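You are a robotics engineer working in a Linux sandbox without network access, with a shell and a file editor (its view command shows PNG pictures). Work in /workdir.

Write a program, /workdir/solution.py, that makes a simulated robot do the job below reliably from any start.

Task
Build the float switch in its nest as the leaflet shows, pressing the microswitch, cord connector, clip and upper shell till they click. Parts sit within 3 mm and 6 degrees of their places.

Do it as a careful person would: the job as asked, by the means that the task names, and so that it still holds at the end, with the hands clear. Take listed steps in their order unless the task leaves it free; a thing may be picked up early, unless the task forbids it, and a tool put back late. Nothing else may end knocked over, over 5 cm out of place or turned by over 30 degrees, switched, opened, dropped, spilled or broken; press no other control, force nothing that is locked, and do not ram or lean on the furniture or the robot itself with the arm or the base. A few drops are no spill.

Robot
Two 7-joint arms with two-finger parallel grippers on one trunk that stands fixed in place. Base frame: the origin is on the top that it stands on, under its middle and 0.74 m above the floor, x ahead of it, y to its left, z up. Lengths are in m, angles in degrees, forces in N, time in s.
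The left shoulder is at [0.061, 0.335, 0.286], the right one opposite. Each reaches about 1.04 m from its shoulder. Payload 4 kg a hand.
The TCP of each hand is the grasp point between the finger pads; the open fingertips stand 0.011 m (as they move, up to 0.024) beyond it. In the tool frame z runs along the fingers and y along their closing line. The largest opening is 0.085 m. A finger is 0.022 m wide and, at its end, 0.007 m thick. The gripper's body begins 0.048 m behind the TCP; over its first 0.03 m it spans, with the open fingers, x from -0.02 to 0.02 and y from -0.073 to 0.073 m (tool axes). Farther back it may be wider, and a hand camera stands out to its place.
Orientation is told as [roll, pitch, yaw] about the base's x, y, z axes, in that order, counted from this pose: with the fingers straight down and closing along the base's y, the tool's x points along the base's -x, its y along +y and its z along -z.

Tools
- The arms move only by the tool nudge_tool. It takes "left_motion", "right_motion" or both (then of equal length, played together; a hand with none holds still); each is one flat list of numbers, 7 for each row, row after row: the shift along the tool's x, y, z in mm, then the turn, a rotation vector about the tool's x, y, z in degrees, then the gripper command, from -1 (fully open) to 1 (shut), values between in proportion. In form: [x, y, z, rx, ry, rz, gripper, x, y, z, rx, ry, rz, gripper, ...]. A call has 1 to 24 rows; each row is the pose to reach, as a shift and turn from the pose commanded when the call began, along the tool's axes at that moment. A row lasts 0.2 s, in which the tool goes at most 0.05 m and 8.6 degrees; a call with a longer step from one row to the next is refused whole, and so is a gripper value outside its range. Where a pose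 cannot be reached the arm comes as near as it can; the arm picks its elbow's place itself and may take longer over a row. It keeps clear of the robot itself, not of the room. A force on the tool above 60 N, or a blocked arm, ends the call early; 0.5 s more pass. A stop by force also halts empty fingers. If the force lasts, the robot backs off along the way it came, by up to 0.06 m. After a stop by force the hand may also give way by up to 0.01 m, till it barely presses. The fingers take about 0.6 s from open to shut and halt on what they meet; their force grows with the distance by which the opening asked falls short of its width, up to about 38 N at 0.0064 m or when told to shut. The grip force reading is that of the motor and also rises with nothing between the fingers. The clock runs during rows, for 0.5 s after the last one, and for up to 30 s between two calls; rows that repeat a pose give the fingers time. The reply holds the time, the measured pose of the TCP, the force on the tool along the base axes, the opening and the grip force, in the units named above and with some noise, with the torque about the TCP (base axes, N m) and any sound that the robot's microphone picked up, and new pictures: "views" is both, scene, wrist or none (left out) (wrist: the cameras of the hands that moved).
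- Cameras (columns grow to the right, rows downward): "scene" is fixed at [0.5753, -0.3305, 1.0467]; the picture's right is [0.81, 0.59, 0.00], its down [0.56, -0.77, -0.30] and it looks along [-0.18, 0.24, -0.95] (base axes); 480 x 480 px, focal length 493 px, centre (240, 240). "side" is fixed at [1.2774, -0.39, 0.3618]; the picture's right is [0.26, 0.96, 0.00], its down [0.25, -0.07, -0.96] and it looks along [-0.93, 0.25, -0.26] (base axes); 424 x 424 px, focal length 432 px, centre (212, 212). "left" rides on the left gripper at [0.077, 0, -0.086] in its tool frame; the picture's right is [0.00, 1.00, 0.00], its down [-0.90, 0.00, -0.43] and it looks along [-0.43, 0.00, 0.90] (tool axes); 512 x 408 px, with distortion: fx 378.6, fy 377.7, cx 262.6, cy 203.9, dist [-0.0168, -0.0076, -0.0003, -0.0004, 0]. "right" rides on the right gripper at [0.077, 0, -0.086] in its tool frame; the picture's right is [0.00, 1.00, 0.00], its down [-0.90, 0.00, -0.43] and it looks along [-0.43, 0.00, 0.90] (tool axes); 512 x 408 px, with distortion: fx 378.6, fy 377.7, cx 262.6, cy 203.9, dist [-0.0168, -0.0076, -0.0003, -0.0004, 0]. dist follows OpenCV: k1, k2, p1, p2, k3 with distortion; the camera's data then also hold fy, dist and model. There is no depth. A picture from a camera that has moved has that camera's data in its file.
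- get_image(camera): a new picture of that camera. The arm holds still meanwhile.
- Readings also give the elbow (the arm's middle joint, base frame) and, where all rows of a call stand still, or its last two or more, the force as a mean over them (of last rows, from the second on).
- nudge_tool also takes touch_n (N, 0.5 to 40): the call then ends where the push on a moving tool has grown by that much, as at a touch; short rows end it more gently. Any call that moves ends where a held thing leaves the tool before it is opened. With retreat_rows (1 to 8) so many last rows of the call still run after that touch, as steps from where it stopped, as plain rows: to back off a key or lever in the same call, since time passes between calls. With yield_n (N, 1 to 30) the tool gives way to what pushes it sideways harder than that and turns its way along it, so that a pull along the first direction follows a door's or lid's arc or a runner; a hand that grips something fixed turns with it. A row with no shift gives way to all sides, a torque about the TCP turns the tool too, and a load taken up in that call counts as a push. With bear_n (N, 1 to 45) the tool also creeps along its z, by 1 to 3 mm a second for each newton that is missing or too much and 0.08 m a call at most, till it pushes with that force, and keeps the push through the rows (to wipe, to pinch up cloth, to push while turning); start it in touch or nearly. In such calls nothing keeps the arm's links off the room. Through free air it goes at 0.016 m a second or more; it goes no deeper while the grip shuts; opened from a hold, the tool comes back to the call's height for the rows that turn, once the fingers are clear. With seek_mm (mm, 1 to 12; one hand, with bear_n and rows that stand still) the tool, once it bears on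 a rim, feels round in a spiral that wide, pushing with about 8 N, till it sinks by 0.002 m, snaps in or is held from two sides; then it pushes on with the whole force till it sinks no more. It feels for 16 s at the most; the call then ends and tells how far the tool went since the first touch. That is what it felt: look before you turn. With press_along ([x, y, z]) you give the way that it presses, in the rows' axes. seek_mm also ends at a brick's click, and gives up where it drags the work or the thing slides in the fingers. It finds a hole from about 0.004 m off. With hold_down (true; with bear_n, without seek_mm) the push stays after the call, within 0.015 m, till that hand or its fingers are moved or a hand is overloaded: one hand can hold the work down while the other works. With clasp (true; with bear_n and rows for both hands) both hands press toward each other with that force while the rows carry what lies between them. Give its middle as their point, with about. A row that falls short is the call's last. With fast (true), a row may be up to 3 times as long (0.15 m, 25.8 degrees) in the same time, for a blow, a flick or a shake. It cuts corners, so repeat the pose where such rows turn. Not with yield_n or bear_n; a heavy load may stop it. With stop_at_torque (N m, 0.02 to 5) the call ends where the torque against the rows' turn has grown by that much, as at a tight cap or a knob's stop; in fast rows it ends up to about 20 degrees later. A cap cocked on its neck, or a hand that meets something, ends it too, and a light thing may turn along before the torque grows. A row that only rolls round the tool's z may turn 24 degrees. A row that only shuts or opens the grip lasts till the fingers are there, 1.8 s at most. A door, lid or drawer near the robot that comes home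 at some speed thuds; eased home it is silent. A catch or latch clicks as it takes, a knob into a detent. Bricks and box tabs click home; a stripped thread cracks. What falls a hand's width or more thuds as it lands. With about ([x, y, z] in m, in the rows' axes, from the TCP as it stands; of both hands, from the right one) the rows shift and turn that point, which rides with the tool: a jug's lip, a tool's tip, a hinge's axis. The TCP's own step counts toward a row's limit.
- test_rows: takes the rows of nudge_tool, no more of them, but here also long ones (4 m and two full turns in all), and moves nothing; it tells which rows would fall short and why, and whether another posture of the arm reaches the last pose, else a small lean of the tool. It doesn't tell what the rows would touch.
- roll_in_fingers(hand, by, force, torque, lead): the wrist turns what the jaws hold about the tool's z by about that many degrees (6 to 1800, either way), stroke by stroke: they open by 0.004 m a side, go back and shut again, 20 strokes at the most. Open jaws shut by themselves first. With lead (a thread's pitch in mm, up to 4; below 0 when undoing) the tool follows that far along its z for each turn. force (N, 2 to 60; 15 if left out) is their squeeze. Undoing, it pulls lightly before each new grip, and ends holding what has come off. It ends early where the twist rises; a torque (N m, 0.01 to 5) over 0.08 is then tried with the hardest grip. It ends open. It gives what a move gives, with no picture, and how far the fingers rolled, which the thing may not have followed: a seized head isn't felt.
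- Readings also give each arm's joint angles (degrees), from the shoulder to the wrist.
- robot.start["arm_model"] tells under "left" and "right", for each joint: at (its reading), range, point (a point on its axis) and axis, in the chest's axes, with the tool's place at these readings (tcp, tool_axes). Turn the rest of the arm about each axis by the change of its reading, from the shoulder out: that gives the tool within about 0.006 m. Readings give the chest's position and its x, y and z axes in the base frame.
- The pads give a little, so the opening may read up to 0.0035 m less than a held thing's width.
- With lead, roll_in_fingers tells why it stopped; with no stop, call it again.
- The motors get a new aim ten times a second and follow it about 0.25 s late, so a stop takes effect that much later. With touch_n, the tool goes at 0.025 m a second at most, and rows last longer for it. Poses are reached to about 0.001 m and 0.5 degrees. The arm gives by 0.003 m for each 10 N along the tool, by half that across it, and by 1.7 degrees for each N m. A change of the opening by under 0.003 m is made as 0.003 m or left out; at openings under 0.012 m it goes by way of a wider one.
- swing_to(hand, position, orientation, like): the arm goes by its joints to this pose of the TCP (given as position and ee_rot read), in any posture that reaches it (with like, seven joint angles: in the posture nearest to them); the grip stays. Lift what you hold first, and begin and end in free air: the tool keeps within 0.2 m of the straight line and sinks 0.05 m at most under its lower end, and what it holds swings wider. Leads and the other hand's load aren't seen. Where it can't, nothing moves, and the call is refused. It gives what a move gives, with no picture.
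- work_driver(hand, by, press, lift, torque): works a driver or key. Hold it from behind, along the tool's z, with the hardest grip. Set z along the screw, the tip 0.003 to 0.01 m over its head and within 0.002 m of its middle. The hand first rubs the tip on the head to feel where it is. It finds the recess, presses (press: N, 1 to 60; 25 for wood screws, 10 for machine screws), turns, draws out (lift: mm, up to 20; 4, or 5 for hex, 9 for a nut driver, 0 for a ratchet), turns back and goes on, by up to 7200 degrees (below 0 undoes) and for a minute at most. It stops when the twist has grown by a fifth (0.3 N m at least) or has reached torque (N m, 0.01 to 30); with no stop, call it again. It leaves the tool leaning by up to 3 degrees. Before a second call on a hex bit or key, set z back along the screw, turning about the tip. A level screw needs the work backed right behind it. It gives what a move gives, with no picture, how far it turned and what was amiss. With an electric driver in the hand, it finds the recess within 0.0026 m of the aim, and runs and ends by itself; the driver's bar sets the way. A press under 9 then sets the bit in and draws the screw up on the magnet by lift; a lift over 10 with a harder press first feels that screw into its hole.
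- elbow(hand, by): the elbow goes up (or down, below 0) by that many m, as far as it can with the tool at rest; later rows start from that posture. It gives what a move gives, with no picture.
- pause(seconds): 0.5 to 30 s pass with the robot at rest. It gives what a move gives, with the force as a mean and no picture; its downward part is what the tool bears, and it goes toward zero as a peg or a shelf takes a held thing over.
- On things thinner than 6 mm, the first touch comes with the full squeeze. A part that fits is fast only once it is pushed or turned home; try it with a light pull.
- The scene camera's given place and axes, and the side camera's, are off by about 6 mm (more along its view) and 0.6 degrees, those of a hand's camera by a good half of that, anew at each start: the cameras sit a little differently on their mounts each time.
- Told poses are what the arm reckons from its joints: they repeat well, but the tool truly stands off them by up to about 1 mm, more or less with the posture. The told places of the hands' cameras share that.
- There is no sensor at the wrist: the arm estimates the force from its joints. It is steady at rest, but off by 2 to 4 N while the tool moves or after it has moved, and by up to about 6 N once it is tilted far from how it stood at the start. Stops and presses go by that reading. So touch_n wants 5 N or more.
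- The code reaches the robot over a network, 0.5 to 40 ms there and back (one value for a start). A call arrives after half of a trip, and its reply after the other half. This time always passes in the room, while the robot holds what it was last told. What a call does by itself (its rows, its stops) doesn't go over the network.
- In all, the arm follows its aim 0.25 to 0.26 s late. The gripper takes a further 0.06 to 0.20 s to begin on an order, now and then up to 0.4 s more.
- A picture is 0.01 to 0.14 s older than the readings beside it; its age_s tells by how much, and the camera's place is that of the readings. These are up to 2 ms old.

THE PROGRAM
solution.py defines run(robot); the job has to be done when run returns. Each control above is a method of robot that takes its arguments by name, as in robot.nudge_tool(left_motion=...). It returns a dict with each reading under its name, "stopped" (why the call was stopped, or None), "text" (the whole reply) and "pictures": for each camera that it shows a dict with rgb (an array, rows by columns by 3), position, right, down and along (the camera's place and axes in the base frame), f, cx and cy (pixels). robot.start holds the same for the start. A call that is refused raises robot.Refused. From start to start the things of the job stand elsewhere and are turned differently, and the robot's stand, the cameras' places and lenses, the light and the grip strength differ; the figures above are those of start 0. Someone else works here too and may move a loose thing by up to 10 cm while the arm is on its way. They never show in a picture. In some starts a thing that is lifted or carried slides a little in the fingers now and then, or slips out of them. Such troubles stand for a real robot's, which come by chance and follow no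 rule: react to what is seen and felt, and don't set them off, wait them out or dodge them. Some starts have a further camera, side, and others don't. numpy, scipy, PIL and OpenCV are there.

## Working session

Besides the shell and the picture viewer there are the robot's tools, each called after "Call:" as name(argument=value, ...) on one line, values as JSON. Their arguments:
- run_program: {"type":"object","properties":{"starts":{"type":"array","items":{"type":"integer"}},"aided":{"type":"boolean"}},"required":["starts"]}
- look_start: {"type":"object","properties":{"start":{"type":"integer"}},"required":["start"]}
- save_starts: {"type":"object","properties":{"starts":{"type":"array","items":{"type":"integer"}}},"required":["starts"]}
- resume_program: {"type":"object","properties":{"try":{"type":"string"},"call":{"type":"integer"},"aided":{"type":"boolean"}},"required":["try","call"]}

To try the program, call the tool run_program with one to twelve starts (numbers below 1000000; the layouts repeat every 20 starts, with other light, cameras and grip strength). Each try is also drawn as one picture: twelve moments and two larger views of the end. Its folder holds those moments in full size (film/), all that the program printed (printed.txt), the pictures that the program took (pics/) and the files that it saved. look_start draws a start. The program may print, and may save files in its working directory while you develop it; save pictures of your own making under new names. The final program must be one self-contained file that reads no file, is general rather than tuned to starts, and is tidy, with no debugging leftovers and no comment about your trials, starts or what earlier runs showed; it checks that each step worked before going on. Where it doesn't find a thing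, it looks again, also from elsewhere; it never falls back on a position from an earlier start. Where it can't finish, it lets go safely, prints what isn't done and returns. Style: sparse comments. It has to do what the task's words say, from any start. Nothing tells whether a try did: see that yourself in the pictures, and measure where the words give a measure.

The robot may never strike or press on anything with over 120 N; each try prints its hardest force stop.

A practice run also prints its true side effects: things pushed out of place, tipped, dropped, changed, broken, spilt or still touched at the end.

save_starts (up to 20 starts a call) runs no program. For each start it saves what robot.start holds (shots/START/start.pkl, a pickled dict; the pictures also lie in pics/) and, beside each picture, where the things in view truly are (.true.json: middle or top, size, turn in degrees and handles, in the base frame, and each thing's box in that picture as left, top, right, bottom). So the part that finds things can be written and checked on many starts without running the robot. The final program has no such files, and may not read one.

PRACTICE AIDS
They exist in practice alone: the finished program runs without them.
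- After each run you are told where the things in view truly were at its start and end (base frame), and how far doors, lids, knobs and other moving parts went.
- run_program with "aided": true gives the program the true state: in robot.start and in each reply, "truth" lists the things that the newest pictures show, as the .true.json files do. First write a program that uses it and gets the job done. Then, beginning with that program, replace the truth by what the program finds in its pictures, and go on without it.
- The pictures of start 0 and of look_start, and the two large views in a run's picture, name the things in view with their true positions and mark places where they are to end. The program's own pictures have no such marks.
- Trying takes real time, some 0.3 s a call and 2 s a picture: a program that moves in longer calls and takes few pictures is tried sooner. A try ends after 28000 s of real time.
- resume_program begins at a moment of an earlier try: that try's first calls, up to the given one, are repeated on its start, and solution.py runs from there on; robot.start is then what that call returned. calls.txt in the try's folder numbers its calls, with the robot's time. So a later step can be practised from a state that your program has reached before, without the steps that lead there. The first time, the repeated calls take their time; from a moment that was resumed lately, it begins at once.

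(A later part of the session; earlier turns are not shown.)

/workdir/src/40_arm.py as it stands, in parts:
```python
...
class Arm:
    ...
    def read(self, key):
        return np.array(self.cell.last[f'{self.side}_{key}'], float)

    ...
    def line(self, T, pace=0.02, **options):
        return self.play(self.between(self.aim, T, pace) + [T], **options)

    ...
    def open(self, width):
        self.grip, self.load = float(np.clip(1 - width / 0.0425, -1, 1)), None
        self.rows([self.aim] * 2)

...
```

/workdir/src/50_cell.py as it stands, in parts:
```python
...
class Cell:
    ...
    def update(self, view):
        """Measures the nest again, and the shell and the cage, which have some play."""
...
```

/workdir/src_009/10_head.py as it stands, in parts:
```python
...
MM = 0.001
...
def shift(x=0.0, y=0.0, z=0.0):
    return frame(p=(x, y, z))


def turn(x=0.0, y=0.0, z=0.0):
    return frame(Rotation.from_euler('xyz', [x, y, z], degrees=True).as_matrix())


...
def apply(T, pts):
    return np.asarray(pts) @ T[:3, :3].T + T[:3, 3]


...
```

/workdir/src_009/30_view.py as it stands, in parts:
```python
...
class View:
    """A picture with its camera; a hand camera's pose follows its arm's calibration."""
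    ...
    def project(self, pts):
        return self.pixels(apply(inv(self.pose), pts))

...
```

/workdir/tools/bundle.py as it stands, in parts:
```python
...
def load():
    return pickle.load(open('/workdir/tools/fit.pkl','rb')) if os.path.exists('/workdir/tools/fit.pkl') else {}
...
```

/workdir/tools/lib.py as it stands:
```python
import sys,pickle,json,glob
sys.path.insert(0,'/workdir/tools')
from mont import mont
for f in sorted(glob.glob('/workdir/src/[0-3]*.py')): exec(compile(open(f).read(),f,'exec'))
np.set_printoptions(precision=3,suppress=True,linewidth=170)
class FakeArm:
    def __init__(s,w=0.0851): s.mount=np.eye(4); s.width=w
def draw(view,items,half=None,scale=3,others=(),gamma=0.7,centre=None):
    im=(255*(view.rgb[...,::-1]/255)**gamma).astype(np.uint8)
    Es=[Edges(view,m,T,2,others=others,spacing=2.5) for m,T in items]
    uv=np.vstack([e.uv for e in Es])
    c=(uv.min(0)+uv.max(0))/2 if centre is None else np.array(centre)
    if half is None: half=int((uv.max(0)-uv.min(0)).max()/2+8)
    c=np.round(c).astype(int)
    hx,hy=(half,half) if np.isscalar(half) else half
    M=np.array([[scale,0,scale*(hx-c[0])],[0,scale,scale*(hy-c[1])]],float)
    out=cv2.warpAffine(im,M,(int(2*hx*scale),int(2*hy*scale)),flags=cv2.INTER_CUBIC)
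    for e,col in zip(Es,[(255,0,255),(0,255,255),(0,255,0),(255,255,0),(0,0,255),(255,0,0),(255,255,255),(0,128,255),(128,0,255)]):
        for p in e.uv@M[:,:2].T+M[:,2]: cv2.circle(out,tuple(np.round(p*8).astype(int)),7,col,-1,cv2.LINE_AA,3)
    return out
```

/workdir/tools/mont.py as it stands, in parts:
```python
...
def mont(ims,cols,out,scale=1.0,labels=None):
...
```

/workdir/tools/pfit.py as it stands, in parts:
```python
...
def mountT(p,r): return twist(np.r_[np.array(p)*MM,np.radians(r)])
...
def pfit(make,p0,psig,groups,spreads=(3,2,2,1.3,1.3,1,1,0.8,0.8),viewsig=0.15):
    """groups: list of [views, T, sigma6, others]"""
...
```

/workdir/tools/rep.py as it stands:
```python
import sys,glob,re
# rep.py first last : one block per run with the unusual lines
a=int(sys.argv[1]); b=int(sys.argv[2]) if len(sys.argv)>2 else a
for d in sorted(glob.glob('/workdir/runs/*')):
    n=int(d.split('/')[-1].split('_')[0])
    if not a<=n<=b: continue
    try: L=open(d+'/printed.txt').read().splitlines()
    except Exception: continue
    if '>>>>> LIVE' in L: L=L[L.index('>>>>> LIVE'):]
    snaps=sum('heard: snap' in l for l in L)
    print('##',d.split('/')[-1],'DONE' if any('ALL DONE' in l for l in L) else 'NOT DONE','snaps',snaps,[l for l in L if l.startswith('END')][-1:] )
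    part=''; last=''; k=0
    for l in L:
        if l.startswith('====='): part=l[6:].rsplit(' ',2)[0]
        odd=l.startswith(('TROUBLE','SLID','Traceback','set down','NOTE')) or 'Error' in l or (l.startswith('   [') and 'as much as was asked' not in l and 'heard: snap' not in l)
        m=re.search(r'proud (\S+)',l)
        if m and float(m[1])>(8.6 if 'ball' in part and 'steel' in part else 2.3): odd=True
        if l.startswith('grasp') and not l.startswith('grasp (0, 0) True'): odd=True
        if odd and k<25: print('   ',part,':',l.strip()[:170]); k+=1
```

```bash
cd /workdir && python3 tools/rep.py 14 | grep -v "stops so far" | cut -c1-190; head -30 runs/014_start5/printed.txt | cut -c1-200
```

```text
## 014_start1 DONE snaps 4 ['END sim time 393.7 calls 322 real 377']
    cord connector : SLID TRUE c(56.4 -0.9 15.9) yaw -0 tilt 0 z [0.015, 0.031]
    cord connector : down (-1.3 -0.1 4.0 | 0.2 1.2 -0.1) [0.6 0.1 1.3] proud 4.293
    cord connector : down (0.0 0.5 10.4 | -0.3 0.2 0.1) [-0.3  1.2  1.1] proud 10.464
    cord connector : down (0.7 -0.4 10.6 | 0.1 -0.2 0.0) [1.4 1.  1.2] proud 10.638
    cord connector : down (-0.1 0.3 10.7 | 0.0 -0.1 -0.0) [0.1 0.9 1.8] proud 10.698
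    cord connector : SLID TRUE c(58.5 -1.8 22.6) yaw -0 tilt 1 z [0.022, 0.038]
    cord connector : down (1.9 -0.3 8.7 | 0.0 -1.4 -0.3) [0.6 1.4 1.4] proud 8.981
    cord connector : TROUBLE the cord connector does not go in 155.4 126
    cord connector : set down at (487.2 -195.1 0.0 | 0.0 0.0 0.1)
    striker : SLID TRUE c(2.7 -0.8 53.0) yaw -0 tilt 0 z [0.05, 0.07]
    striker : down (0.0 -0.0 12.7 | -0.1 0.0 0.2) [0.9 0.8 0.6] proud 12.684
    striker : down (-0.2 0.1 13.2 | -0.1 0.0 -0.3) [0.5 1.1 2.6] proud 13.254
    clip : grasp (-8, 0) False [('right', 0.8), ('right', 0.1)]
    clip : set down at (655.2 -123.1 0.0 | 0.0 0.0 0.1)
    upper shell : down (0.4 -0.0 2.3 | -0.2 -0.1 0.0) [1.  0.5 1.8] proud 2.522
## 014_start2 DONE snaps 4 ['END sim time 367.5 calls 308 real 345']
    cord connector : down (-0.3 0.4 3.1 | -0.0 0.2 -0.2) [ 2.2 -1.4  2.3] proud 3.144
    cord connector : down (0.6 -0.1 7.6 | 0.1 -0.3 -0.0) [ 0.4 -1.1  2. ] proud 7.681
    cord connector : down (0.3 -0.7 3.4 | 0.1 0.2 0.0) [ 0.5 -0.7  2.6] proud 3.433
    cord connector : down (-0.2 0.7 8.2 | 0.1 0.2 0.0) [ 1.2 -1.1  1.7] proud 8.275
    cord connector : down (-0.5 -0.0 3.5 | -0.1 -0.0 0.0) [ 0.5 -0.4  3. ] proud 3.472
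    cord connector : TROUBLE the cord connector does not go in 134.8 118
    cord connector : set down at (637.0 6.9 0.0 | 0.0 0.0 -0.0)
    striker : down (0.4 -0.3 13.2 | -0.1 0.0 -0.1) [ 0.9 -0.5  1.5] proud 13.204
    striker : down (-0.1 0.1 13.0 | 0.0 0.1 0.4) [ 0.2 -1.9  1.7] proud 12.983
    upper shell : down (0.2 0.0 2.6 | 0.0 -0.0 0.2) [-0.6 -1.2 -0.2] proud 2.618
## 014_start3 DONE snaps 4 ['END sim time 294.7 calls 231 real 274']
## 014_start4 DONE snaps 4 ['END sim time 312.2 calls 246 real 290']
    cord connector : SLID TRUE c(57.9 0.6 60.5) yaw 0 tilt 0 z [0.06, 0.076]
    striker : down (0.6 0.1 13.5 | -0.0 0.1 -0.2) [-1.1  0.1  0.9] proud 13.554
## 014_start5 NOT DONE snaps 0 ['END sim time 193.8 calls 193 real 223']
    lower shell : down (15.0 -25.7 52.3 | 2.1 -1.6 -0.9) [-1.2  0.7  2.2] proud 54.445
    lower shell : down (20.8 -38.0 32.9 | 0.6 -2.3 -2.2) [-0.7 -0.6 -0.2] proud 35.044
    lower shell : down (25.1 -45.1 22.2 | -1.3 -2.2 -2.7) [-2.1 -0.9  0. ] proud 24.448
    lower shell : down (26.1 -47.2 19.4 | -3.8 -2.6 0.5) [-1.  -0.6 -0.5] proud 23.049
    lower shell : down (22.5 -48.7 15.0 | -4.4 -2.2 0.5) [-1.  -0.3  0.5] proud 18.526
    lower shell : TROUBLE the lower shell does not go in 74.9 65
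    lower shell : set down at (302.0 39.0 0.0 | 0.0 0.0 -57.5)
## 014_start6 DONE snaps 4 ['END sim time 372.2 calls 284 real 343']
    lower shell : TROUBLE the lower shell is no longer there 28.9 22
    cord connector : SLID TRUE c(55.9 0.5 59.9) yaw -0 tilt 0 z [0.06, 0.077]
    striker : down (-0.0 -0.4 12.9 | 0.0 0.1 -0.2) [-0.7 -0.6  1. ] proud 12.932
    striker : down (0.2 0.2 13.5 | -0.1 0.1 0.3) [-2.6  0.4  1.3] proud 13.516
    upper shell : grasp (0, 12) False [('right', 0.91), ('right', 0.06)]
    upper shell : set down at (710.0 -25.7 0.0 | 0.0 0.0 0.1)
nest [0.438  0.0305] 126.0 0.417 leaflet [0.478  0.3065] 7.0 0.476
mount left [ 1.3561  1.0548 -2.5391] [-0.2502  0.3164  0.2194] 0.757
mount left [ 1.3873  1.1343 -2.2866] [-0.2152  0.3104  0.2442] 0.766
mount left [ 1.372   1.0979 -2.576 ] [-0.1804  0.3241  0.2323] 0.796
mount left [ 1.362   1.4093 -1.8706] [-0.1134  0.3331  0.2596] 0.777
nest [0.4436 0.055  0.0001] -58.118 0.22
spot lower shell [ 0.0124 -0.1564  0.    ]
spot microswitch [ 0.2738 -0.0614  0.    ]
spot cord connector [ 0.5058 -0.2816  0.    ]
spot ball cage [ 0.4199 -0.3179  0.    ]
spot striker [ 0.1357 -0.1841  0.    ]
spot steel ball [ 0.6355 -0.6305  0.    ]
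spot clip [ 0.3724 -0.1238  0.    ]
spot upper shell None
===== lower shell 17.6 15
recognise lower shell 0.347 (7.3 -186.3 -0.4 | 0.0 0.0 9.1)
grasp (0, 0) True [('left', 2.65), ('left', 3.06)]
track (7.1 -187.0 -0.0 | -0.0 0.0 11.8) 0.787
track (7.2 -187.3 0.2 | 0.0 0.1 11.8) 0.749
gripped (7.3 -187.0 0.1 | 0.0 0.1 11.8) 0.706 width 0.052 in hand (-0.1 -0.1 -0.2 | 0.0 0.3 -0.2)
in hand (0.2 -0.0 -0.2 | -0.0 -0.0 -0.0) kept 0.703 free 0.709 0.052
in hand (0.3 -0.0 -0.3 | -0.0 0.0 -0.1) kept 0.71 free 0.72 0.052
nest moved (-0.6 0.2 0.1 | -0.0 -0.0 0.2) 0.13
hover error (13.7 -22.5 63.6 | -0.7 -1.2 -2.6)
   [nudge_tool t=48.9] stops so far: 1, the hardest at 80 N / stopped in row 3 (left hand): the force on the tool passed its limit at 80 N (the readings are from after the stop); the commanded pose is
in hand (0.3 0.0 -0.3 | 0.0 0.0 -0.0) kept 0.706 free 0.716 0.052
nest moved (0.2 -0.1 -0.1 | 0.0 -0.0 -0.3) 0.17
hover error (15.1 -24.5 56.0 | 0.1 -1.5 0.0)
   [nudge_tool t=50.2] stops so far: 2, the hardest at 94 N / stopped in row 4 (left hand): the force on the tool passed its limit at 94 N (the readings are from after the stop); the commanded pose is
   [nudge_tool t=51.2] stops so far: 2, the hardest at 94 N / stopped in row 2 (left hand): the force on the tool changed by as much as was asked; the commanded pose now lies on the row's line, as far
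```

View /workdir/runs/014_start5/film.png

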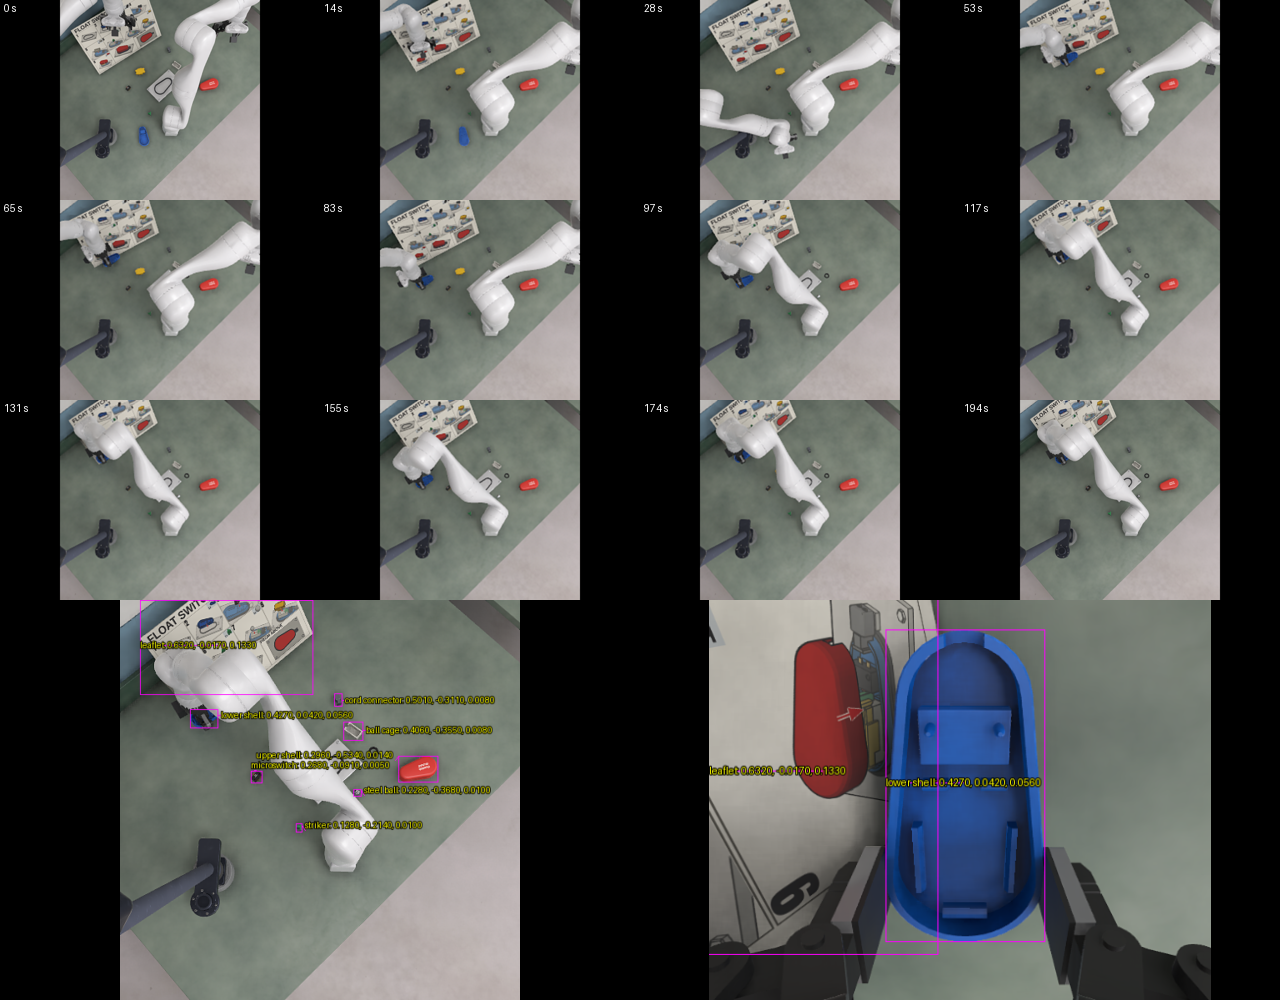

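```bash
cd /workdir && cat > tools/tl.py <<'E'
import pickle,sys,glob,numpy as np
# tl.py rundir names... : true pose of parts relative to the lower shell whenever it changes
start,log=pickle.load(open(glob.glob('/workdir/runs/'+sys.argv[1])[0]+'/log.pkl','rb'))
last={}; low=None
for i,(k,a,o) in enumerate(log):
    T={t['name']:t for t in o.get('truth',[]) or []}
    low=T.get('lower shell',low)
    out=[]
    for n in sys.argv[2:]:
        for name,t in T.items():
            if n in name and low:
                y=np.radians(low['yaw']); d=(np.array(t['centre'])-low['centre'])*1000
                s='%s x%.0f y%.0f z%s t%s yaw%.0f'%(n,d[0]*np.cos(y)+d[1]*np.sin(y),-d[0]*np.sin(y)+d[1]*np.cos(y),[round(z*1000) for z in t['foot_top_z']],t['tilt'],t['yaw']-low['yaw'])
                if s!=last.get(n): out.append(s)
                last[n]=s
    if out: print(i,o.get('time'),' | '.join(out))
E
python3 tools/tl.py 014_start2 connector striker steel; grep -E "^(=====|down|built|hover)" runs/014_start2/printed.txt | cut -c1-130 | sed -n 9,62p
```

```text
0 1.4 connector x-159 y169 z[0, 16] t0 yaw34 | striker x-113 y-145 z[0, 20] t0 yaw48 | steel x-164 y208 z[0, 19] t0 yaw9
23 32.1 connector x-156 y171 z[0, 16] t0 yaw33 | striker x-116 y-143 z[0, 20] t0 yaw47 | steel x-161 y211 z[0, 19] t0 yaw8
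25 33.4 connector x-156 y170 z[0, 16] t0 yaw33 | striker x-116 y-144 z[0, 20] t0 yaw47 | steel x-161 y210 z[0, 19] t0 yaw8
27 38.2 connector x20 y90 z[0, 16] t0 yaw-58 | striker x-295 y55 z[0, 20] t0 yaw-44 | steel x60 y94 z[0, 19] t0 yaw-83
29 39.7 connector x20 y91 z[0, 16] t0 yaw-58 | striker x-295 y56 z[0, 20] t0 yaw-44 | steel x60 y95 z[0, 19] t0 yaw-83
32 44.3 connector x21 y91 z[0, 16] t0 yaw-58 | striker x-294 y56 z[0, 20] t0 yaw-44 | steel x61 y95 z[0, 19] t0 yaw-83
66 81.2 connector x22 y91 z[0, 16] t0 yaw-58 | striker x-293 y56 z[0, 20] t0 yaw-44 | steel x62 y95 z[0, 19] t0 yaw-83
80 96.5 connector x23 y91 z[56, 72] t0 yaw-58
82 100.4 connector x57 y1 z[60, 76] t0 yaw0
84 101.6 connector x57 y1 z[32, 48] t0 yaw0
87 106.9 connector x57 y1 z[17, 34] t0 yaw0
89 107.8 connector x58 y-0 z[34, 51] t0 yaw-1 | striker x-292 y61 z[0, 20] t0 yaw-45 | steel x64 y94 z[0, 19] t0 yaw-84
91 108.9 connector x59 y-0 z[31, 47] t0 yaw-1
94 113.2 connector x59 y-0 z[22, 38] t0 yaw-1
96 114.2 connector x59 y-0 z[35, 51] t0 yaw-1
98 115.2 connector x57 y-1 z[32, 48] t0 yaw-1
101 120.4 connector x57 y-1 z[17, 34] t0 yaw-1
103 121.4 connector x57 y0 z[34, 50] t0 yaw-1
105 122.4 connector x56 y2 z[31, 47] t0 yaw-1
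107 123.4 connector x57 y1 z[31, 47] t0 yaw-1
108 126.8 connector x57 y1 z[22, 38] t0 yaw-1
110 127.7 connector x57 y1 z[34, 50] t0 yaw-1
112 128.8 connector x57 y-1 z[31, 47] t0 yaw-1
115 133.9 connector x56 y-1 z[18, 34] t0 yaw-1 | striker x-293 y61 z[0, 20] t0 yaw-45 | steel x63 y94 z[0, 19] t0 yaw-84
117 134.8 connector x57 y-1 z[34, 50] t0 yaw-1
118 136.1 connector x56 y-1 z[57, 74] t0 yaw-1
119 137.4 connector x135 y54 z[61, 77] t0 yaw-1
121 142.2 connector x135 y54 z[0, 16] t0 yaw-1
122 143.3 connector x136 y54 z[0, 16] t0 yaw-1
132 152.3 connector x135 y54 z[0, 16] t0 yaw-1
134 153.6 connector x136 y54 z[56, 72] t0 yaw-1
136 155.1 connector x57 y0 z[60, 76] t0 yaw-1
138 156.3 connector x57 y0 z[31, 47] t0 yaw-1
141 161.9 connector x59 y-1 z[15, 31] t0 yaw-1 | striker x-292 y61 z[0, 20] t0 yaw-45 | steel x64 y94 z[0, 19] t0 yaw-84
148 170.0 connector x58 y-1 z[15, 31] t0 yaw-1 | striker x-293 y61 z[0, 20] t0 yaw-45 | steel x63 y94 z[0, 19] t0 yaw-84
149 171.7 connector x58 y0 z[15, 31] t0 yaw0 | striker x-294 y56 z[0, 20] t0 yaw-44 | steel x61 y95 z[0, 19] t0 yaw-83
150 173.4 connector x58 y0 z[14, 30] t0 yaw0
151 174.5 connector x58 y1 z[14, 30] t0 yaw0 | striker x-293 y56 z[0, 20] t0 yaw-44 | steel x62 y95 z[0, 19] t0 yaw-83
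187 223.4 striker x-293 y56 z[50, 70] t0 yaw-44
189 226.3 striker x5 y1 z[50, 70] t0 yaw0
191 227.3 striker x4 y1 z[33, 53] t0 yaw0
193 228.4 striker x4 y1 z[32, 52] t0 yaw0
194 230.5 striker x5 y1 z[28, 48] t0 yaw0
196 231.4 striker x5 y1 z[36, 56] t0 yaw0
198 232.5 striker x6 y0 z[34, 54] t0 yaw0
200 233.6 striker x5 y0 z[33, 54] t0 yaw0
201 235.8 striker x5 y0 z[28, 48] t0 yaw0
203 236.8 striker x5 y1 z[36, 56] t0 yaw0
205 237.8 striker x4 y0 z[33, 53] t0 yaw0
208 243.4 striker x4 y0 z[15, 35] t0 yaw0
222 255.0 steel x62 y95 z[56, 75] t0 yaw-83
224 256.6 steel x-20 y0 z[63, 82] t0 yaw-83
226 257.9 steel x-20 y0 z[37, 56] t0 yaw-83
229 263.1 steel x-21 y0 z[21, 40] t0 yaw-83
231 264.4 steel x-21 y0 z[15, 34] t0 yaw-83
251 289.1 connector x58 y0 z[14, 30] t0 yaw0 | steel x-21 y0 z[15, 34] t0 yaw-82
259 298.5 striker x2 y0 z[15, 35] t0 yaw0 | steel x-22 y0 z[15, 34] t2 yaw-82
260 300.2 striker x1 y0 z[15, 35] t0 yaw1 | steel x-23 y0 z[12, 37] t16 yaw-83
261 301.9 striker x1 y-1 z[15, 35] t0 yaw1 | steel x-23 y-1 z[12, 37] t16 yaw-83
262 303.0 striker x0 y1 z[15, 35] t0 yaw0 | steel x-23 y1 z[11, 38] t19 yaw-84
299 354.4 striker x1 y1 z[15, 35] t0 yaw0
300 356.1 steel x-23 y0 z[11, 37] t19 yaw-84
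301 357.8 striker x0 y2 z[15, 35] t0 yaw0 | steel x-24 y1 z[11, 37] t19 yaw-84
302 359.5 striker x0 y1 z[15, 35] t0 yaw0 | steel x-24 y1 z[11, 37] t18 yaw-84
303 360.6 steel x-23 y0 z[11, 38] t20 yaw-84
down (0.2 -0.5 1.5 | 0.1 0.1 0.1) [-2.   0.7  8.5] proud 1.53
built microswitch (0.2 -0.2 1.3 | 0.2 0.9 0.0) 0.841 TRUE c(21.9 -1.2 17.3) yaw 0 tilt 0 z [0.019, 0.03]
built microswitch (0.1 0.1 0.1 | 0.2 -0.3 0.3) 0.738 TRUE c(21.0 -0.3 15.3) yaw 0 tilt 0 z [0.018, 0.029]
===== cord connector 82.7 69
hover error (-0.1 0.0 46.1 | 0.0 0.1 -0.2)
hover error (-0.2 0.3 17.6 | 0.0 0.0 -0.3)
down (-0.3 0.4 3.1 | -0.0 0.2 -0.2) [ 2.2 -1.4  2.3] proud 3.144
hover error (-0.5 -0.4 20.4 | 0.0 0.0 -0.1)
hover error (0.8 -0.3 16.7 | -0.0 -0.4 -0.1)
down (0.6 -0.1 7.6 | 0.1 -0.3 -0.0) [ 0.4 -1.1  2. ] proud 7.681
hover error (2.2 -0.3 20.6 | 0.1 -0.4 -0.0)
hover error (0.2 -0.7 17.5 | 0.0 0.1 -0.0)
down (0.3 -0.7 3.4 | 0.1 0.2 0.0) [ 0.5 -0.7  2.6] proud 3.433
hover error (-0.6 -0.5 20.1 | 0.0 0.1 -0.1)
hover error (-0.9 0.8 16.8 | 0.0 0.1 -0.0)
down (-0.2 0.7 8.2 | 0.1 0.2 0.0) [ 1.2 -1.1  1.7] proud 8.275
hover error (-0.8 2.1 19.8 | -0.1 -0.1 -0.1)
hover error (-0.2 -0.4 16.8 | -0.1 -0.1 -0.1)
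down (-0.5 -0.0 3.5 | -0.1 -0.0 0.0) [ 0.5 -0.4  3. ] proud 3.472
hover error (-0.4 0.4 46.4 | -0.0 -0.1 0.1)
hover error (-0.3 0.2 17.0 | -0.1 -0.1 0.0)
down (0.7 -0.5 1.5 | -0.0 0.0 0.1) [ 1.1 -0.5  2.5] proud 1.51
built cord connector (0.0 -0.2 0.6 | 0.2 -1.1 -0.6) 0.85 TRUE c(57.9 -1.1 15.2) yaw -0 tilt 0 z [0.015, 0.031]
built cord connector (0.3 -0.0 0.3 | 0.3 -1.8 -0.2) 0.825 TRUE c(56.8 -0.1 14.3) yaw 0 tilt 0 z [0.014, 0.03]
===== ball cage 176.0 154
hover error (0.1 0.1 42.7 | 0.1 -0.1 -0.1)
hover error (0.1 -0.5 21.0 | 0.0 -0.1 -0.0)
down (0.3 0.0 0.1 | 0.1 -0.1 0.1) [ 0.7 -0.3  5.8] proud 0.099
built ball cage (0.0 0.2 0.3 | 0.2 0.2 -0.0) 0.782 TRUE c(-17.9 -1.1 12.5) yaw 0 tilt 0 z [0.012, 0.028]
===== striker 210.6 177
hover error (0.5 0.3 35.5 | -0.1 -0.0 -0.2)
hover error (-0.5 -0.2 18.9 | -0.1 -0.1 -0.2)
down (0.4 -0.3 13.2 | -0.1 0.0 -0.1) [ 0.9 -0.5  1.5] proud 13.204
hover error (-1.0 0.6 21.2 | -0.1 -0.1 -0.3)
hover error (0.1 -0.2 19.1 | -0.1 -0.0 0.4)
down (-0.1 0.1 13.0 | 0.0 0.1 0.4) [ 0.2 -1.9  1.7] proud 12.983
hover error (0.6 0.7 21.7 | -0.1 -0.0 0.2)
hover error (-0.3 0.2 18.5 | -0.0 -0.0 -0.5)
down (-0.2 -0.2 0.3 | 0.0 0.0 -0.4) [-0.7 -0.5  6.8] proud 0.282
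built striker (-0.8 -0.2 0.9 | -0.1 -0.3 -0.2) 0.839 TRUE c(3.1 -1.0 17.2) yaw 0 tilt 0 z [0.015, 0.035]
===== steel ball 246.1 213
hover error (0.1 -0.1 48.7 | -0.0 0.0 -0.2)
hover error (0.7 -0.3 23.0 | -0.1 0.0 -0.2)
down (-0.3 0.2 7.7 | -0.0 0.2 -0.1) [ 0.2 -1.2  0.9] proud 7.726
built steel ball (-0.6 0.0 0.6 | -0.4 0.2 0.1) 0.701 TRUE c(-21.5 -1.0 17.4) yaw -83 tilt 0 z [0.015, 0.034]
===== clip 265.5 234
hover error (-0.2 -0.1 42.6 | -0.1 -0.1 -0.2)
hover error (0.2 -0.4 13.4 | -0.0 -0.1 -0.1)
down (0.7 -0.2 1.0 | -0.0 -0.0 -0.1) [ 0.5 -2.   2.6] proud 1.054
built clip (0.4 -0.0 1.1 | 0.2 -0.1 -0.2) 0.848 TRUE c(-16.9 -1.3 25.7) yaw 0 tilt 0 z [0.025, 0.041]
built clip (-0.8 0.8 -0.4 | -0.0 -0.1 0.1) 0.814 TRUE c(-17.8 -0.0 24.5) yaw 0 tilt 0 z [0.024, 0.04]
===== upper shell 304.5 265
hover error (0.5 0.5 56.6 | 0.1 -0.1 0.0)
hover error (-0.1 0.4 25.2 | 0.1 -0.1 0.1)
```

```bash
cd /workdir && cat > tools/t_leaf.py <<'E'
exec(open('/workdir/tools/pfit.py').read())
L=mountT([-0.508,1.79,-4.95],[0.17,0.02,-0.26])
def ld(n):
    j=json.load(open(f'/workdir/runs/002_start0/pics/{n:03d}_left.json')); j['rgb']=cv2.imread(f'/workdir/runs/002_start0/pics/{n:03d}_left.png')[...,::-1]
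    a=FakeArm(); a.mount=L
    return View(j,a)
print(open('/workdir/runs/002_start0/pics/011_left.json').read()[:600])
S=shift(.4255,.1635,0)@turn(z=-5)@turn(x=63.2)
def rect(v,x0,x1,y0,y1,k=6):
    x,y=np.meshgrid(np.arange(x0,x1,1/k),np.arange(y1,y0,-1/k))
    uv=v.project(apply(S,np.c_[x.ravel(),y.ravel(),0*x.ravel()]*MM)).reshape(*x.shape,2).astype(np.float32)
    return cv2.remap(v.rgb[...,::-1].astype(np.uint8),uv[...,0],uv[...,1],cv2.INTER_CUBIC)
if __name__=='__main__':
    ims=[rect(ld(n),-215,215,60,200,2) for n in (9,11,12,13)]
    mont(ims,2,'/workdir/view/a.png')
E
python3 tools/t_leaf.py
```

```text
{"position": [0.3722, 0.1084, 0.2404], "right": [-0.9962, 0.0875, 0.0032], "down": [0.0579, 0.631, 0.7736], "along": [0.0657, 0.7708, -0.6337], "f": 378.6, "cx": 262.6, "cy": 203.9, "fy": 377.7, "dist": [-0.0168, -0.0076, -0.0003, -0.0004, 0], "model": "radial", "age_s": 0.043}
```

View /workdir/view/a.png

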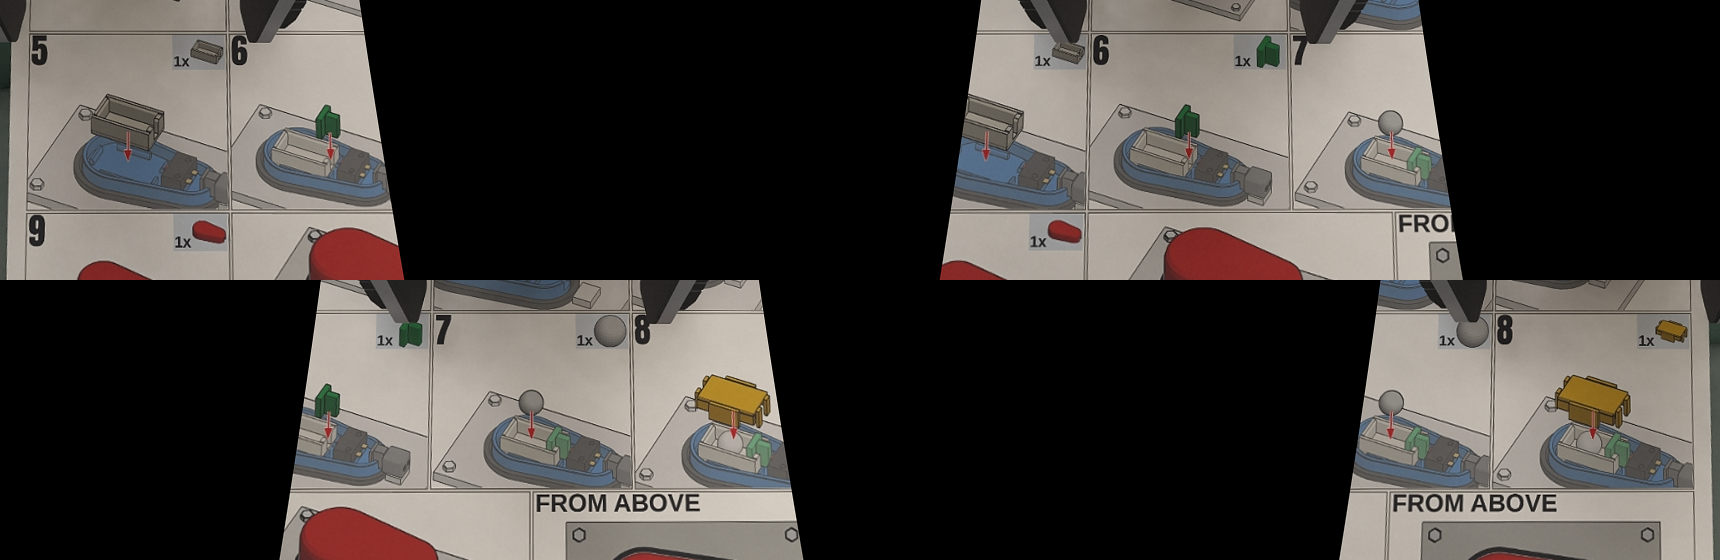

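```bash
cd /workdir && cat > tools/t_leaf2.py <<'E'
__name__='x'
exec(open('/workdir/tools/t_leaf.py').read())
a=rect(ld(12),-2,102,93,163,9); b=rect(ld(13),98,202,93,163,9); c=rect(ld(11),-104,0,93,163,9)
for n,i in zip('786',(a,b,c)): cv2.imwrite(f'/workdir/view/panel{n}.png',i)
def grid(i):
    i=(255*(i/i.max())**0.9).astype(np.uint8)
    for x in range(0,i.shape[1],100): cv2.line(i,(x,0),(x,8),(0,0,255)); cv2.putText(i,str(x),(x+2,20),0,.4,(0,0,255))
    for y in range(0,i.shape[0],100): cv2.line(i,(0,y),(8,y),(0,0,255)); cv2.putText(i,str(y),(10,y+4),0,.4,(0,0,255))
    return i
mont([grid(a),grid(b),grid(c)],2,'/workdir/view/a.png')
E
python3 tools/t_leaf2.py
```

```text
{"position": [0.3722, 0.1084, 0.2404], "right": [-0.9962, 0.0875, 0.0032], "down": [0.0579, 0.631, 0.7736], "along": [0.0657, 0.7708, -0.6337], "f": 378.6, "cx": 262.6, "cy": 203.9, "fy": 377.7, "dist": [-0.0168, -0.0076, -0.0003, -0.0004, 0], "model": "radial", "age_s": 0.043}
```

View /workdir/view/a.png

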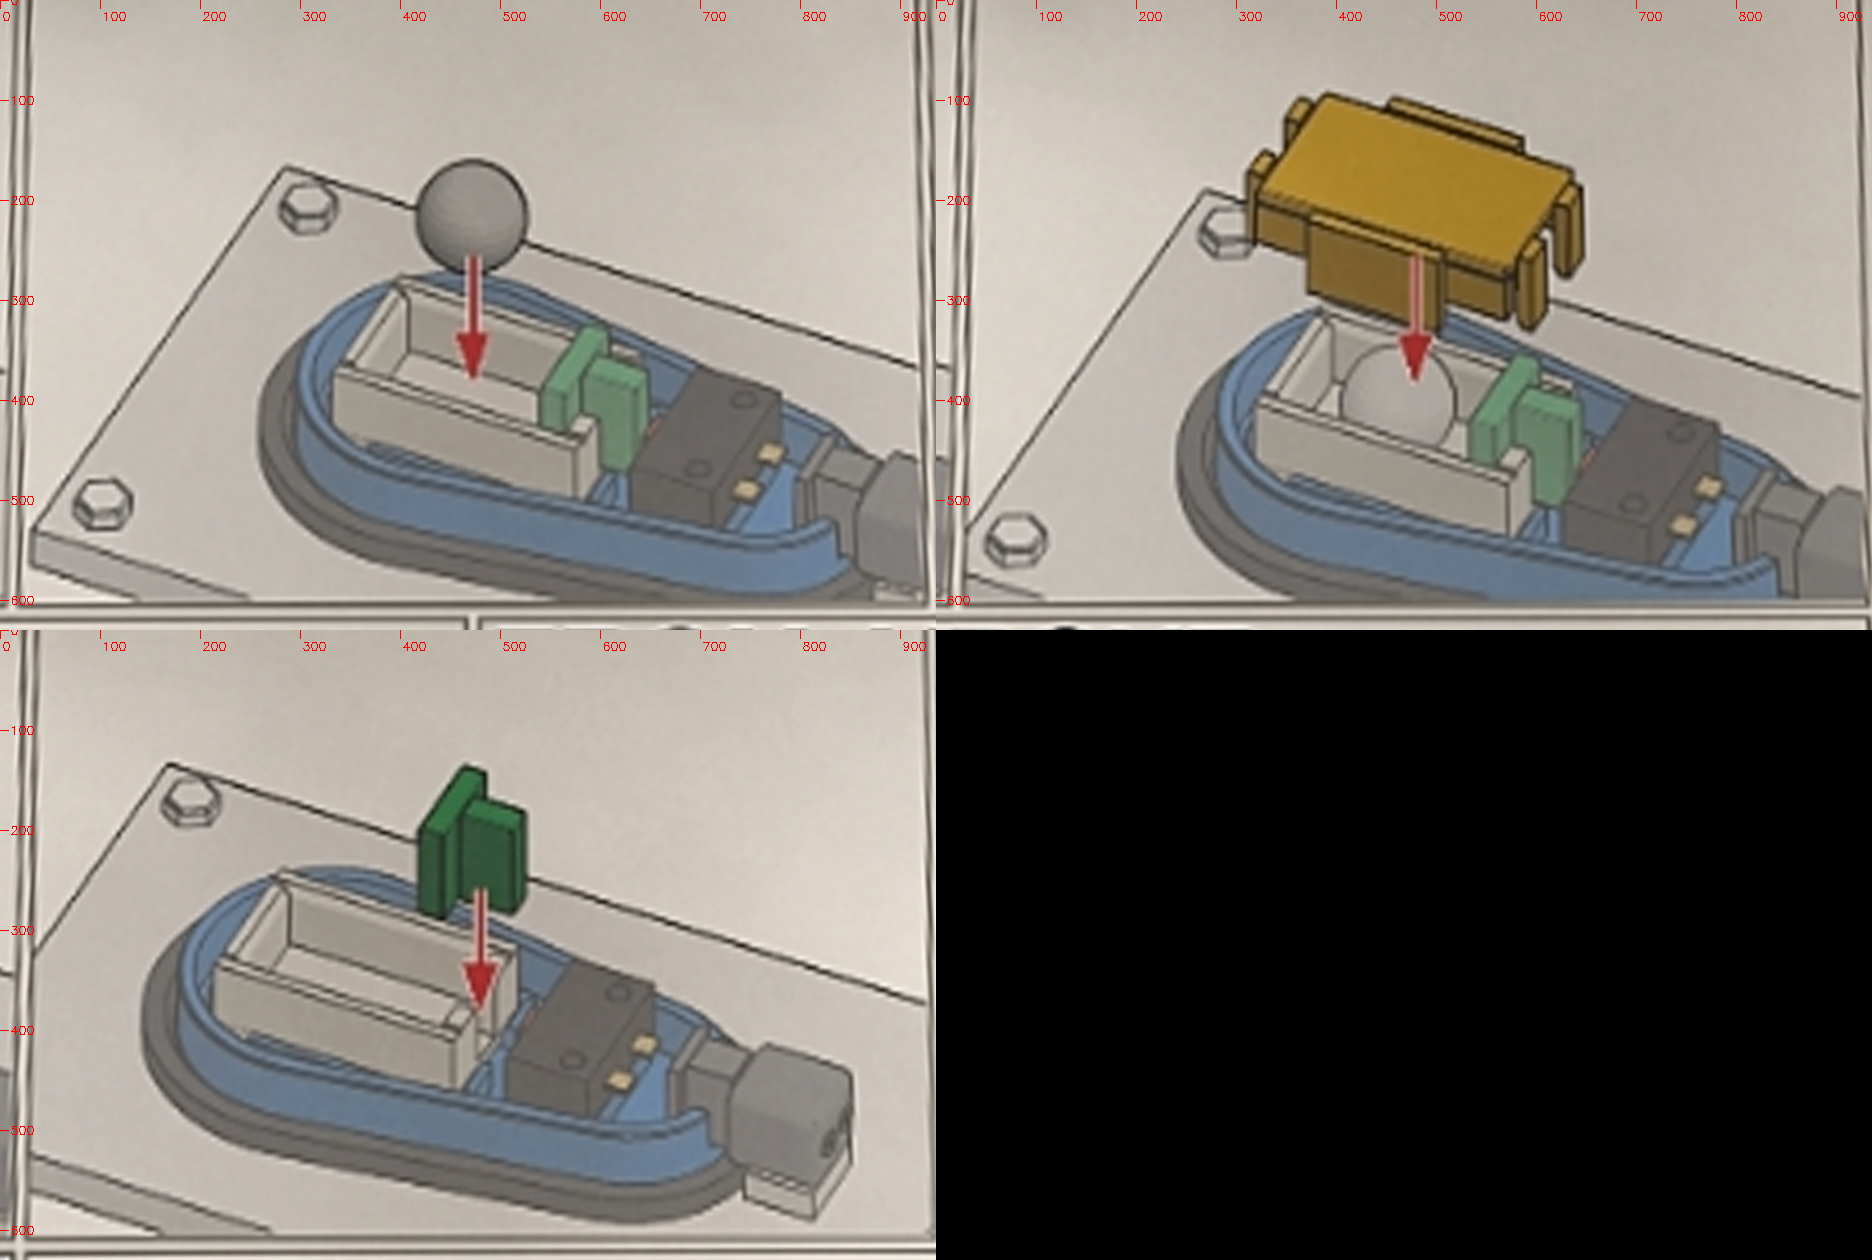

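```bash
cd /workdir && cat > tools/drift.py <<'E'
import pickle,sys,glob,numpy as np
for pat in sys.argv[1:]:
  for d in sorted(glob.glob('/workdir/runs/'+pat)):
    start,log=pickle.load(open(d+'/log.pkl','rb'))
    print(d); last=None; state={}; on=False
    for i,(k,a,o) in enumerate(log):
        T={t['name']:t for t in o.get('truth',[]) or []}; state.update(T)
        if 'striker' not in state or 'lower shell' not in state: continue
        low=state['lower shell']; y=np.radians(low['yaw'])
        rel=lambda n:(lambda d:np.round([d[0]*np.cos(y)+d[1]*np.sin(y),-d[0]*np.sin(y)+d[1]*np.cos(y)]))((np.array(state[n]['centre'])-low['centre'])*1000)
        if state['striker']['foot_top_z'][0] in (0.014,0.015) and abs(rel('striker')[0])<10: on=True
        if not on: continue
        s='low %s str %s ball %s t%s'%(np.round(np.array(low['centre'][:2])*1000),rel('striker'),rel('steel ball') if abs(rel('steel ball')).max()<40 else '',state['steel ball']['tilt'])
        if s!=last: print('  ',i,o.get('time'),k[:5],{x:a[x] for x in a if x in('bear_n','touch_n')},'snap' if 'snap' in o['text'] else '',s, 'clip z',state['cage clip']['foot_top_z'][0], 'F',o.get('left_contact_force'),o.get('right_contact_force'))
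        last=s
E
python3 tools/drift.py 014_start[126] | cut -c1-200
```

```text
/workdir/runs/014_start1
   215 256.8 nudge {'touch_n': 7}  low [ 452. -100.] str [5. 0.] ball  t0 clip z 0.0 F [0.5, 1.0, 1.2] [0.8, 0.0, 1.8]
   231 272.7 swing {}  low [ 452. -100.] str [5. 0.] ball [-20.   0.] t0 clip z 0.0 F [0.4, 1.1, 1.1] [1.0, 1.6, -0.6]
   238 280.3 nudge {}  low [ 452. -100.] str [5. 0.] ball [-21.   1.] t9 clip z 0.0 F [0.4, 1.1, 1.1] [1.0, 0.9, 0.8]
   274 327.2 nudge {'touch_n': 7}  low [ 452. -100.] str [3. 1.] ball [-21.   0.] t4 clip z 0.025 F [0.6, 1.0, 1.1] [1.1, 1.2, 1.4]
   281 335.2 nudge {'touch_n': 7}  low [ 452. -100.] str [3. 1.] ball [-21.  -0.] t4 clip z 0.025 F [0.7, 1.0, 1.2] [1.7, 0.7, 2.1]
   284 340.3 nudge {'bear_n': 35} snap low [ 452. -100.] str [4. 1.] ball [-20.   1.] t5 clip z 0.023 F [0.7, 1.0, 1.1] [-2.9, -2.6, 35.6]
   285 341.4 nudge {}  low [ 452. -100.] str [2. 0.] ball [-22.   0.] t4 clip z 0.024 F [0.5, 1.0, 1.0] [0.5, 1.0, -0.2]
   306 372.1 nudge {'touch_n': 7}  low [ 452. -100.] str [2. 0.] ball [-21.   0.] t4 clip z 0.024 F [0.5, 1.1, 1.1] [1.0, 0.5, 1.8]
   314 382.2 nudge {'bear_n': 15}  low [ 453. -100.] str [2. 0.] ball [-22.  -0.] t5 clip z 0.024 F [0.6, 1.0, 1.3] [-2.9, 0.1, 15.2]
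   315 383.9 nudge {'bear_n': 25}  low [ 453. -100.] str [2. 1.] ball [-22.  -0.] t5 clip z 0.024 F [0.6, 1.1, 1.3] [-4.9, -1.2, 25.3]
   317 386.7 nudge {}  low [ 452. -100.] str [2. 0.] ball [-21.   0.] t7 clip z 0.024 F [0.6, 1.1, 1.4] [1.4, 0.5, 0.2]
/workdir/runs/014_start2
   208 243.4 nudge {'touch_n': 7}  low [502. -50.] str [4. 0.] ball  t0 clip z 0.0 F [-0.7, -0.5, 6.8] [-2.0, -0.7, 0.3]
   224 256.6 swing {}  low [502. -50.] str [4. 0.] ball [-20.   0.] t0 clip z 0.0 F [1.7, 0.4, -0.4] [-2.1, -0.7, 0.3]
   229 263.1 nudge {'touch_n': 7}  low [502. -50.] str [4. 0.] ball [-21.   0.] t0 clip z 0.0 F [0.2, -1.2, 0.9] [-2.0, -0.7, 0.3]
   259 298.5 nudge {'bear_n': 15}  low [503. -50.] str [2. 0.] ball [-22.   0.] t2 clip z 0.025 F [-1.3, 2.5, 13.7] [-2.1, -0.7, 0.3]
   260 300.2 nudge {'bear_n': 25}  low [503. -50.] str [1. 0.] ball [-23.   0.] t16 clip z 0.025 F [-3.3, 4.0, 27.0] [-2.0, -0.7, 0.3]
   261 301.9 nudge {'bear_n': 35} snap low [503. -50.] str [ 1. -1.] ball [-23.  -1.] t16 clip z 0.024 F [-3.8, 4.8, 36.8] [-2.0, -0.7, 0.3]
   262 303.0 nudge {}  low [502. -50.] str [0. 1.] ball [-23.   1.] t19 clip z 0.024 F [1.7, -0.6, 0.7] [-1.9, -0.7, 0.3]
   299 354.4 nudge {'touch_n': 7}  low [502. -50.] str [1. 1.] ball [-23.   1.] t19 clip z 0.024 F [1.9, -0.8, 1.1] [-1.2, -0.4, 0.5]
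   300 356.1 nudge {'bear_n': 15}  low [502. -49.] str [1. 1.] ball [-23.   0.] t19 clip z 0.024 F [1.9, -0.8, 1.0] [-2.1, -1.3, 14.6]
   301 357.8 nudge {'bear_n': 25}  low [503. -50.] str [0. 2.] ball [-24.   1.] t19 clip z 0.024 F [1.8, -0.8, 1.0] [-4.1, -2.1, 26.2]
   302 359.5 nudge {'bear_n': 35} snap low [503. -50.] str [0. 1.] ball [-24.   1.] t18 clip z 0.024 F [1.9, -0.8, 1.0] [-5.4, -3.9, 36.6]
   303 360.6 nudge {}  low [502. -50.] str [0. 1.] ball [-23.   0.] t20 clip z 0.024 F [1.8, -0.9, 1.0] [-1.4, -0.5, -1.6]
/workdir/runs/014_start6
   175 239.5 nudge {'touch_n': 7}  low [502. -50.] str [4. 1.] ball  t0 clip z 0.0 F [-0.9, 0.7, 3.8] [-1.0, 0.9, -0.4]
   192 253.9 swing {}  low [502. -50.] str [4. 1.] ball [-21.   0.] t0 clip z 0.0 F [-1.8, 0.0, 1.2] [-1.1, 0.9, -0.4]
   194 255.2 nudge {}  low [502. -50.] str [4. 1.] ball [-21.   1.] t0 clip z 0.0 F [-1.3, 1.2, -0.4] [-1.2, 0.8, -0.2]
   195 None get_i {}  low [502. -50.] str [4. 1.] ball [-21.   0.] t0 clip z 0.0 F None None
   196 256.3 nudge {}  low [502. -50.] str [4. 1.] ball [-20.   0.] t0 clip z 0.0 F [-1.4, 1.4, -0.6] [-1.1, 0.9, -0.3]
   227 292.5 nudge {'bear_n': 15}  low [502. -50.] str [4. 0.] ball [-20.   0.] t1 clip z 0.025 F [-2.6, 0.3, 13.5] [-1.2, 0.8, -0.2]
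   228 294.2 nudge {'bear_n': 25} snap low [503. -50.] str [4. 0.] ball [-21.   0.] t11 clip z 0.024 F [-6.3, 3.9, 25.5] [-1.0, 0.9, -0.2]
   229 295.5 nudge {}  low [502. -50.] str [3. 2.] ball [-21.   1.] t13 clip z 0.024 F [-0.2, 1.6, 0.6] [-1.0, 0.7, -0.4]
   276 360.4 nudge {'bear_n': 15}  low [502. -49.] str [3. 1.] ball [-21.   0.] t13 clip z 0.024 F [-1.8, 1.2, 0.8] [0.0, -0.7, 15.0]
   277 362.1 nudge {'bear_n': 25}  low [503. -49.] str [2. 1.] ball [-22.   0.] t12 clip z 0.024 F [-1.8, 1.3, 0.8] [-2.9, -2.1, 27.2]
   278 363.9 nudge {'bear_n': 35} snap low [503. -50.] str [2. 2.] ball [-22.   1.] t12 clip z 0.024 F [-1.6, 1.2, 0.6] [-4.5, -4.3, 33.9]
   279 365.0 nudge {}  low [502. -50.] str [2. 1.] ball [-22.   0.] t17 clip z 0.024 F [-1.8, 1.3, 0.8] [-0.7, 1.3, -2.2]
```

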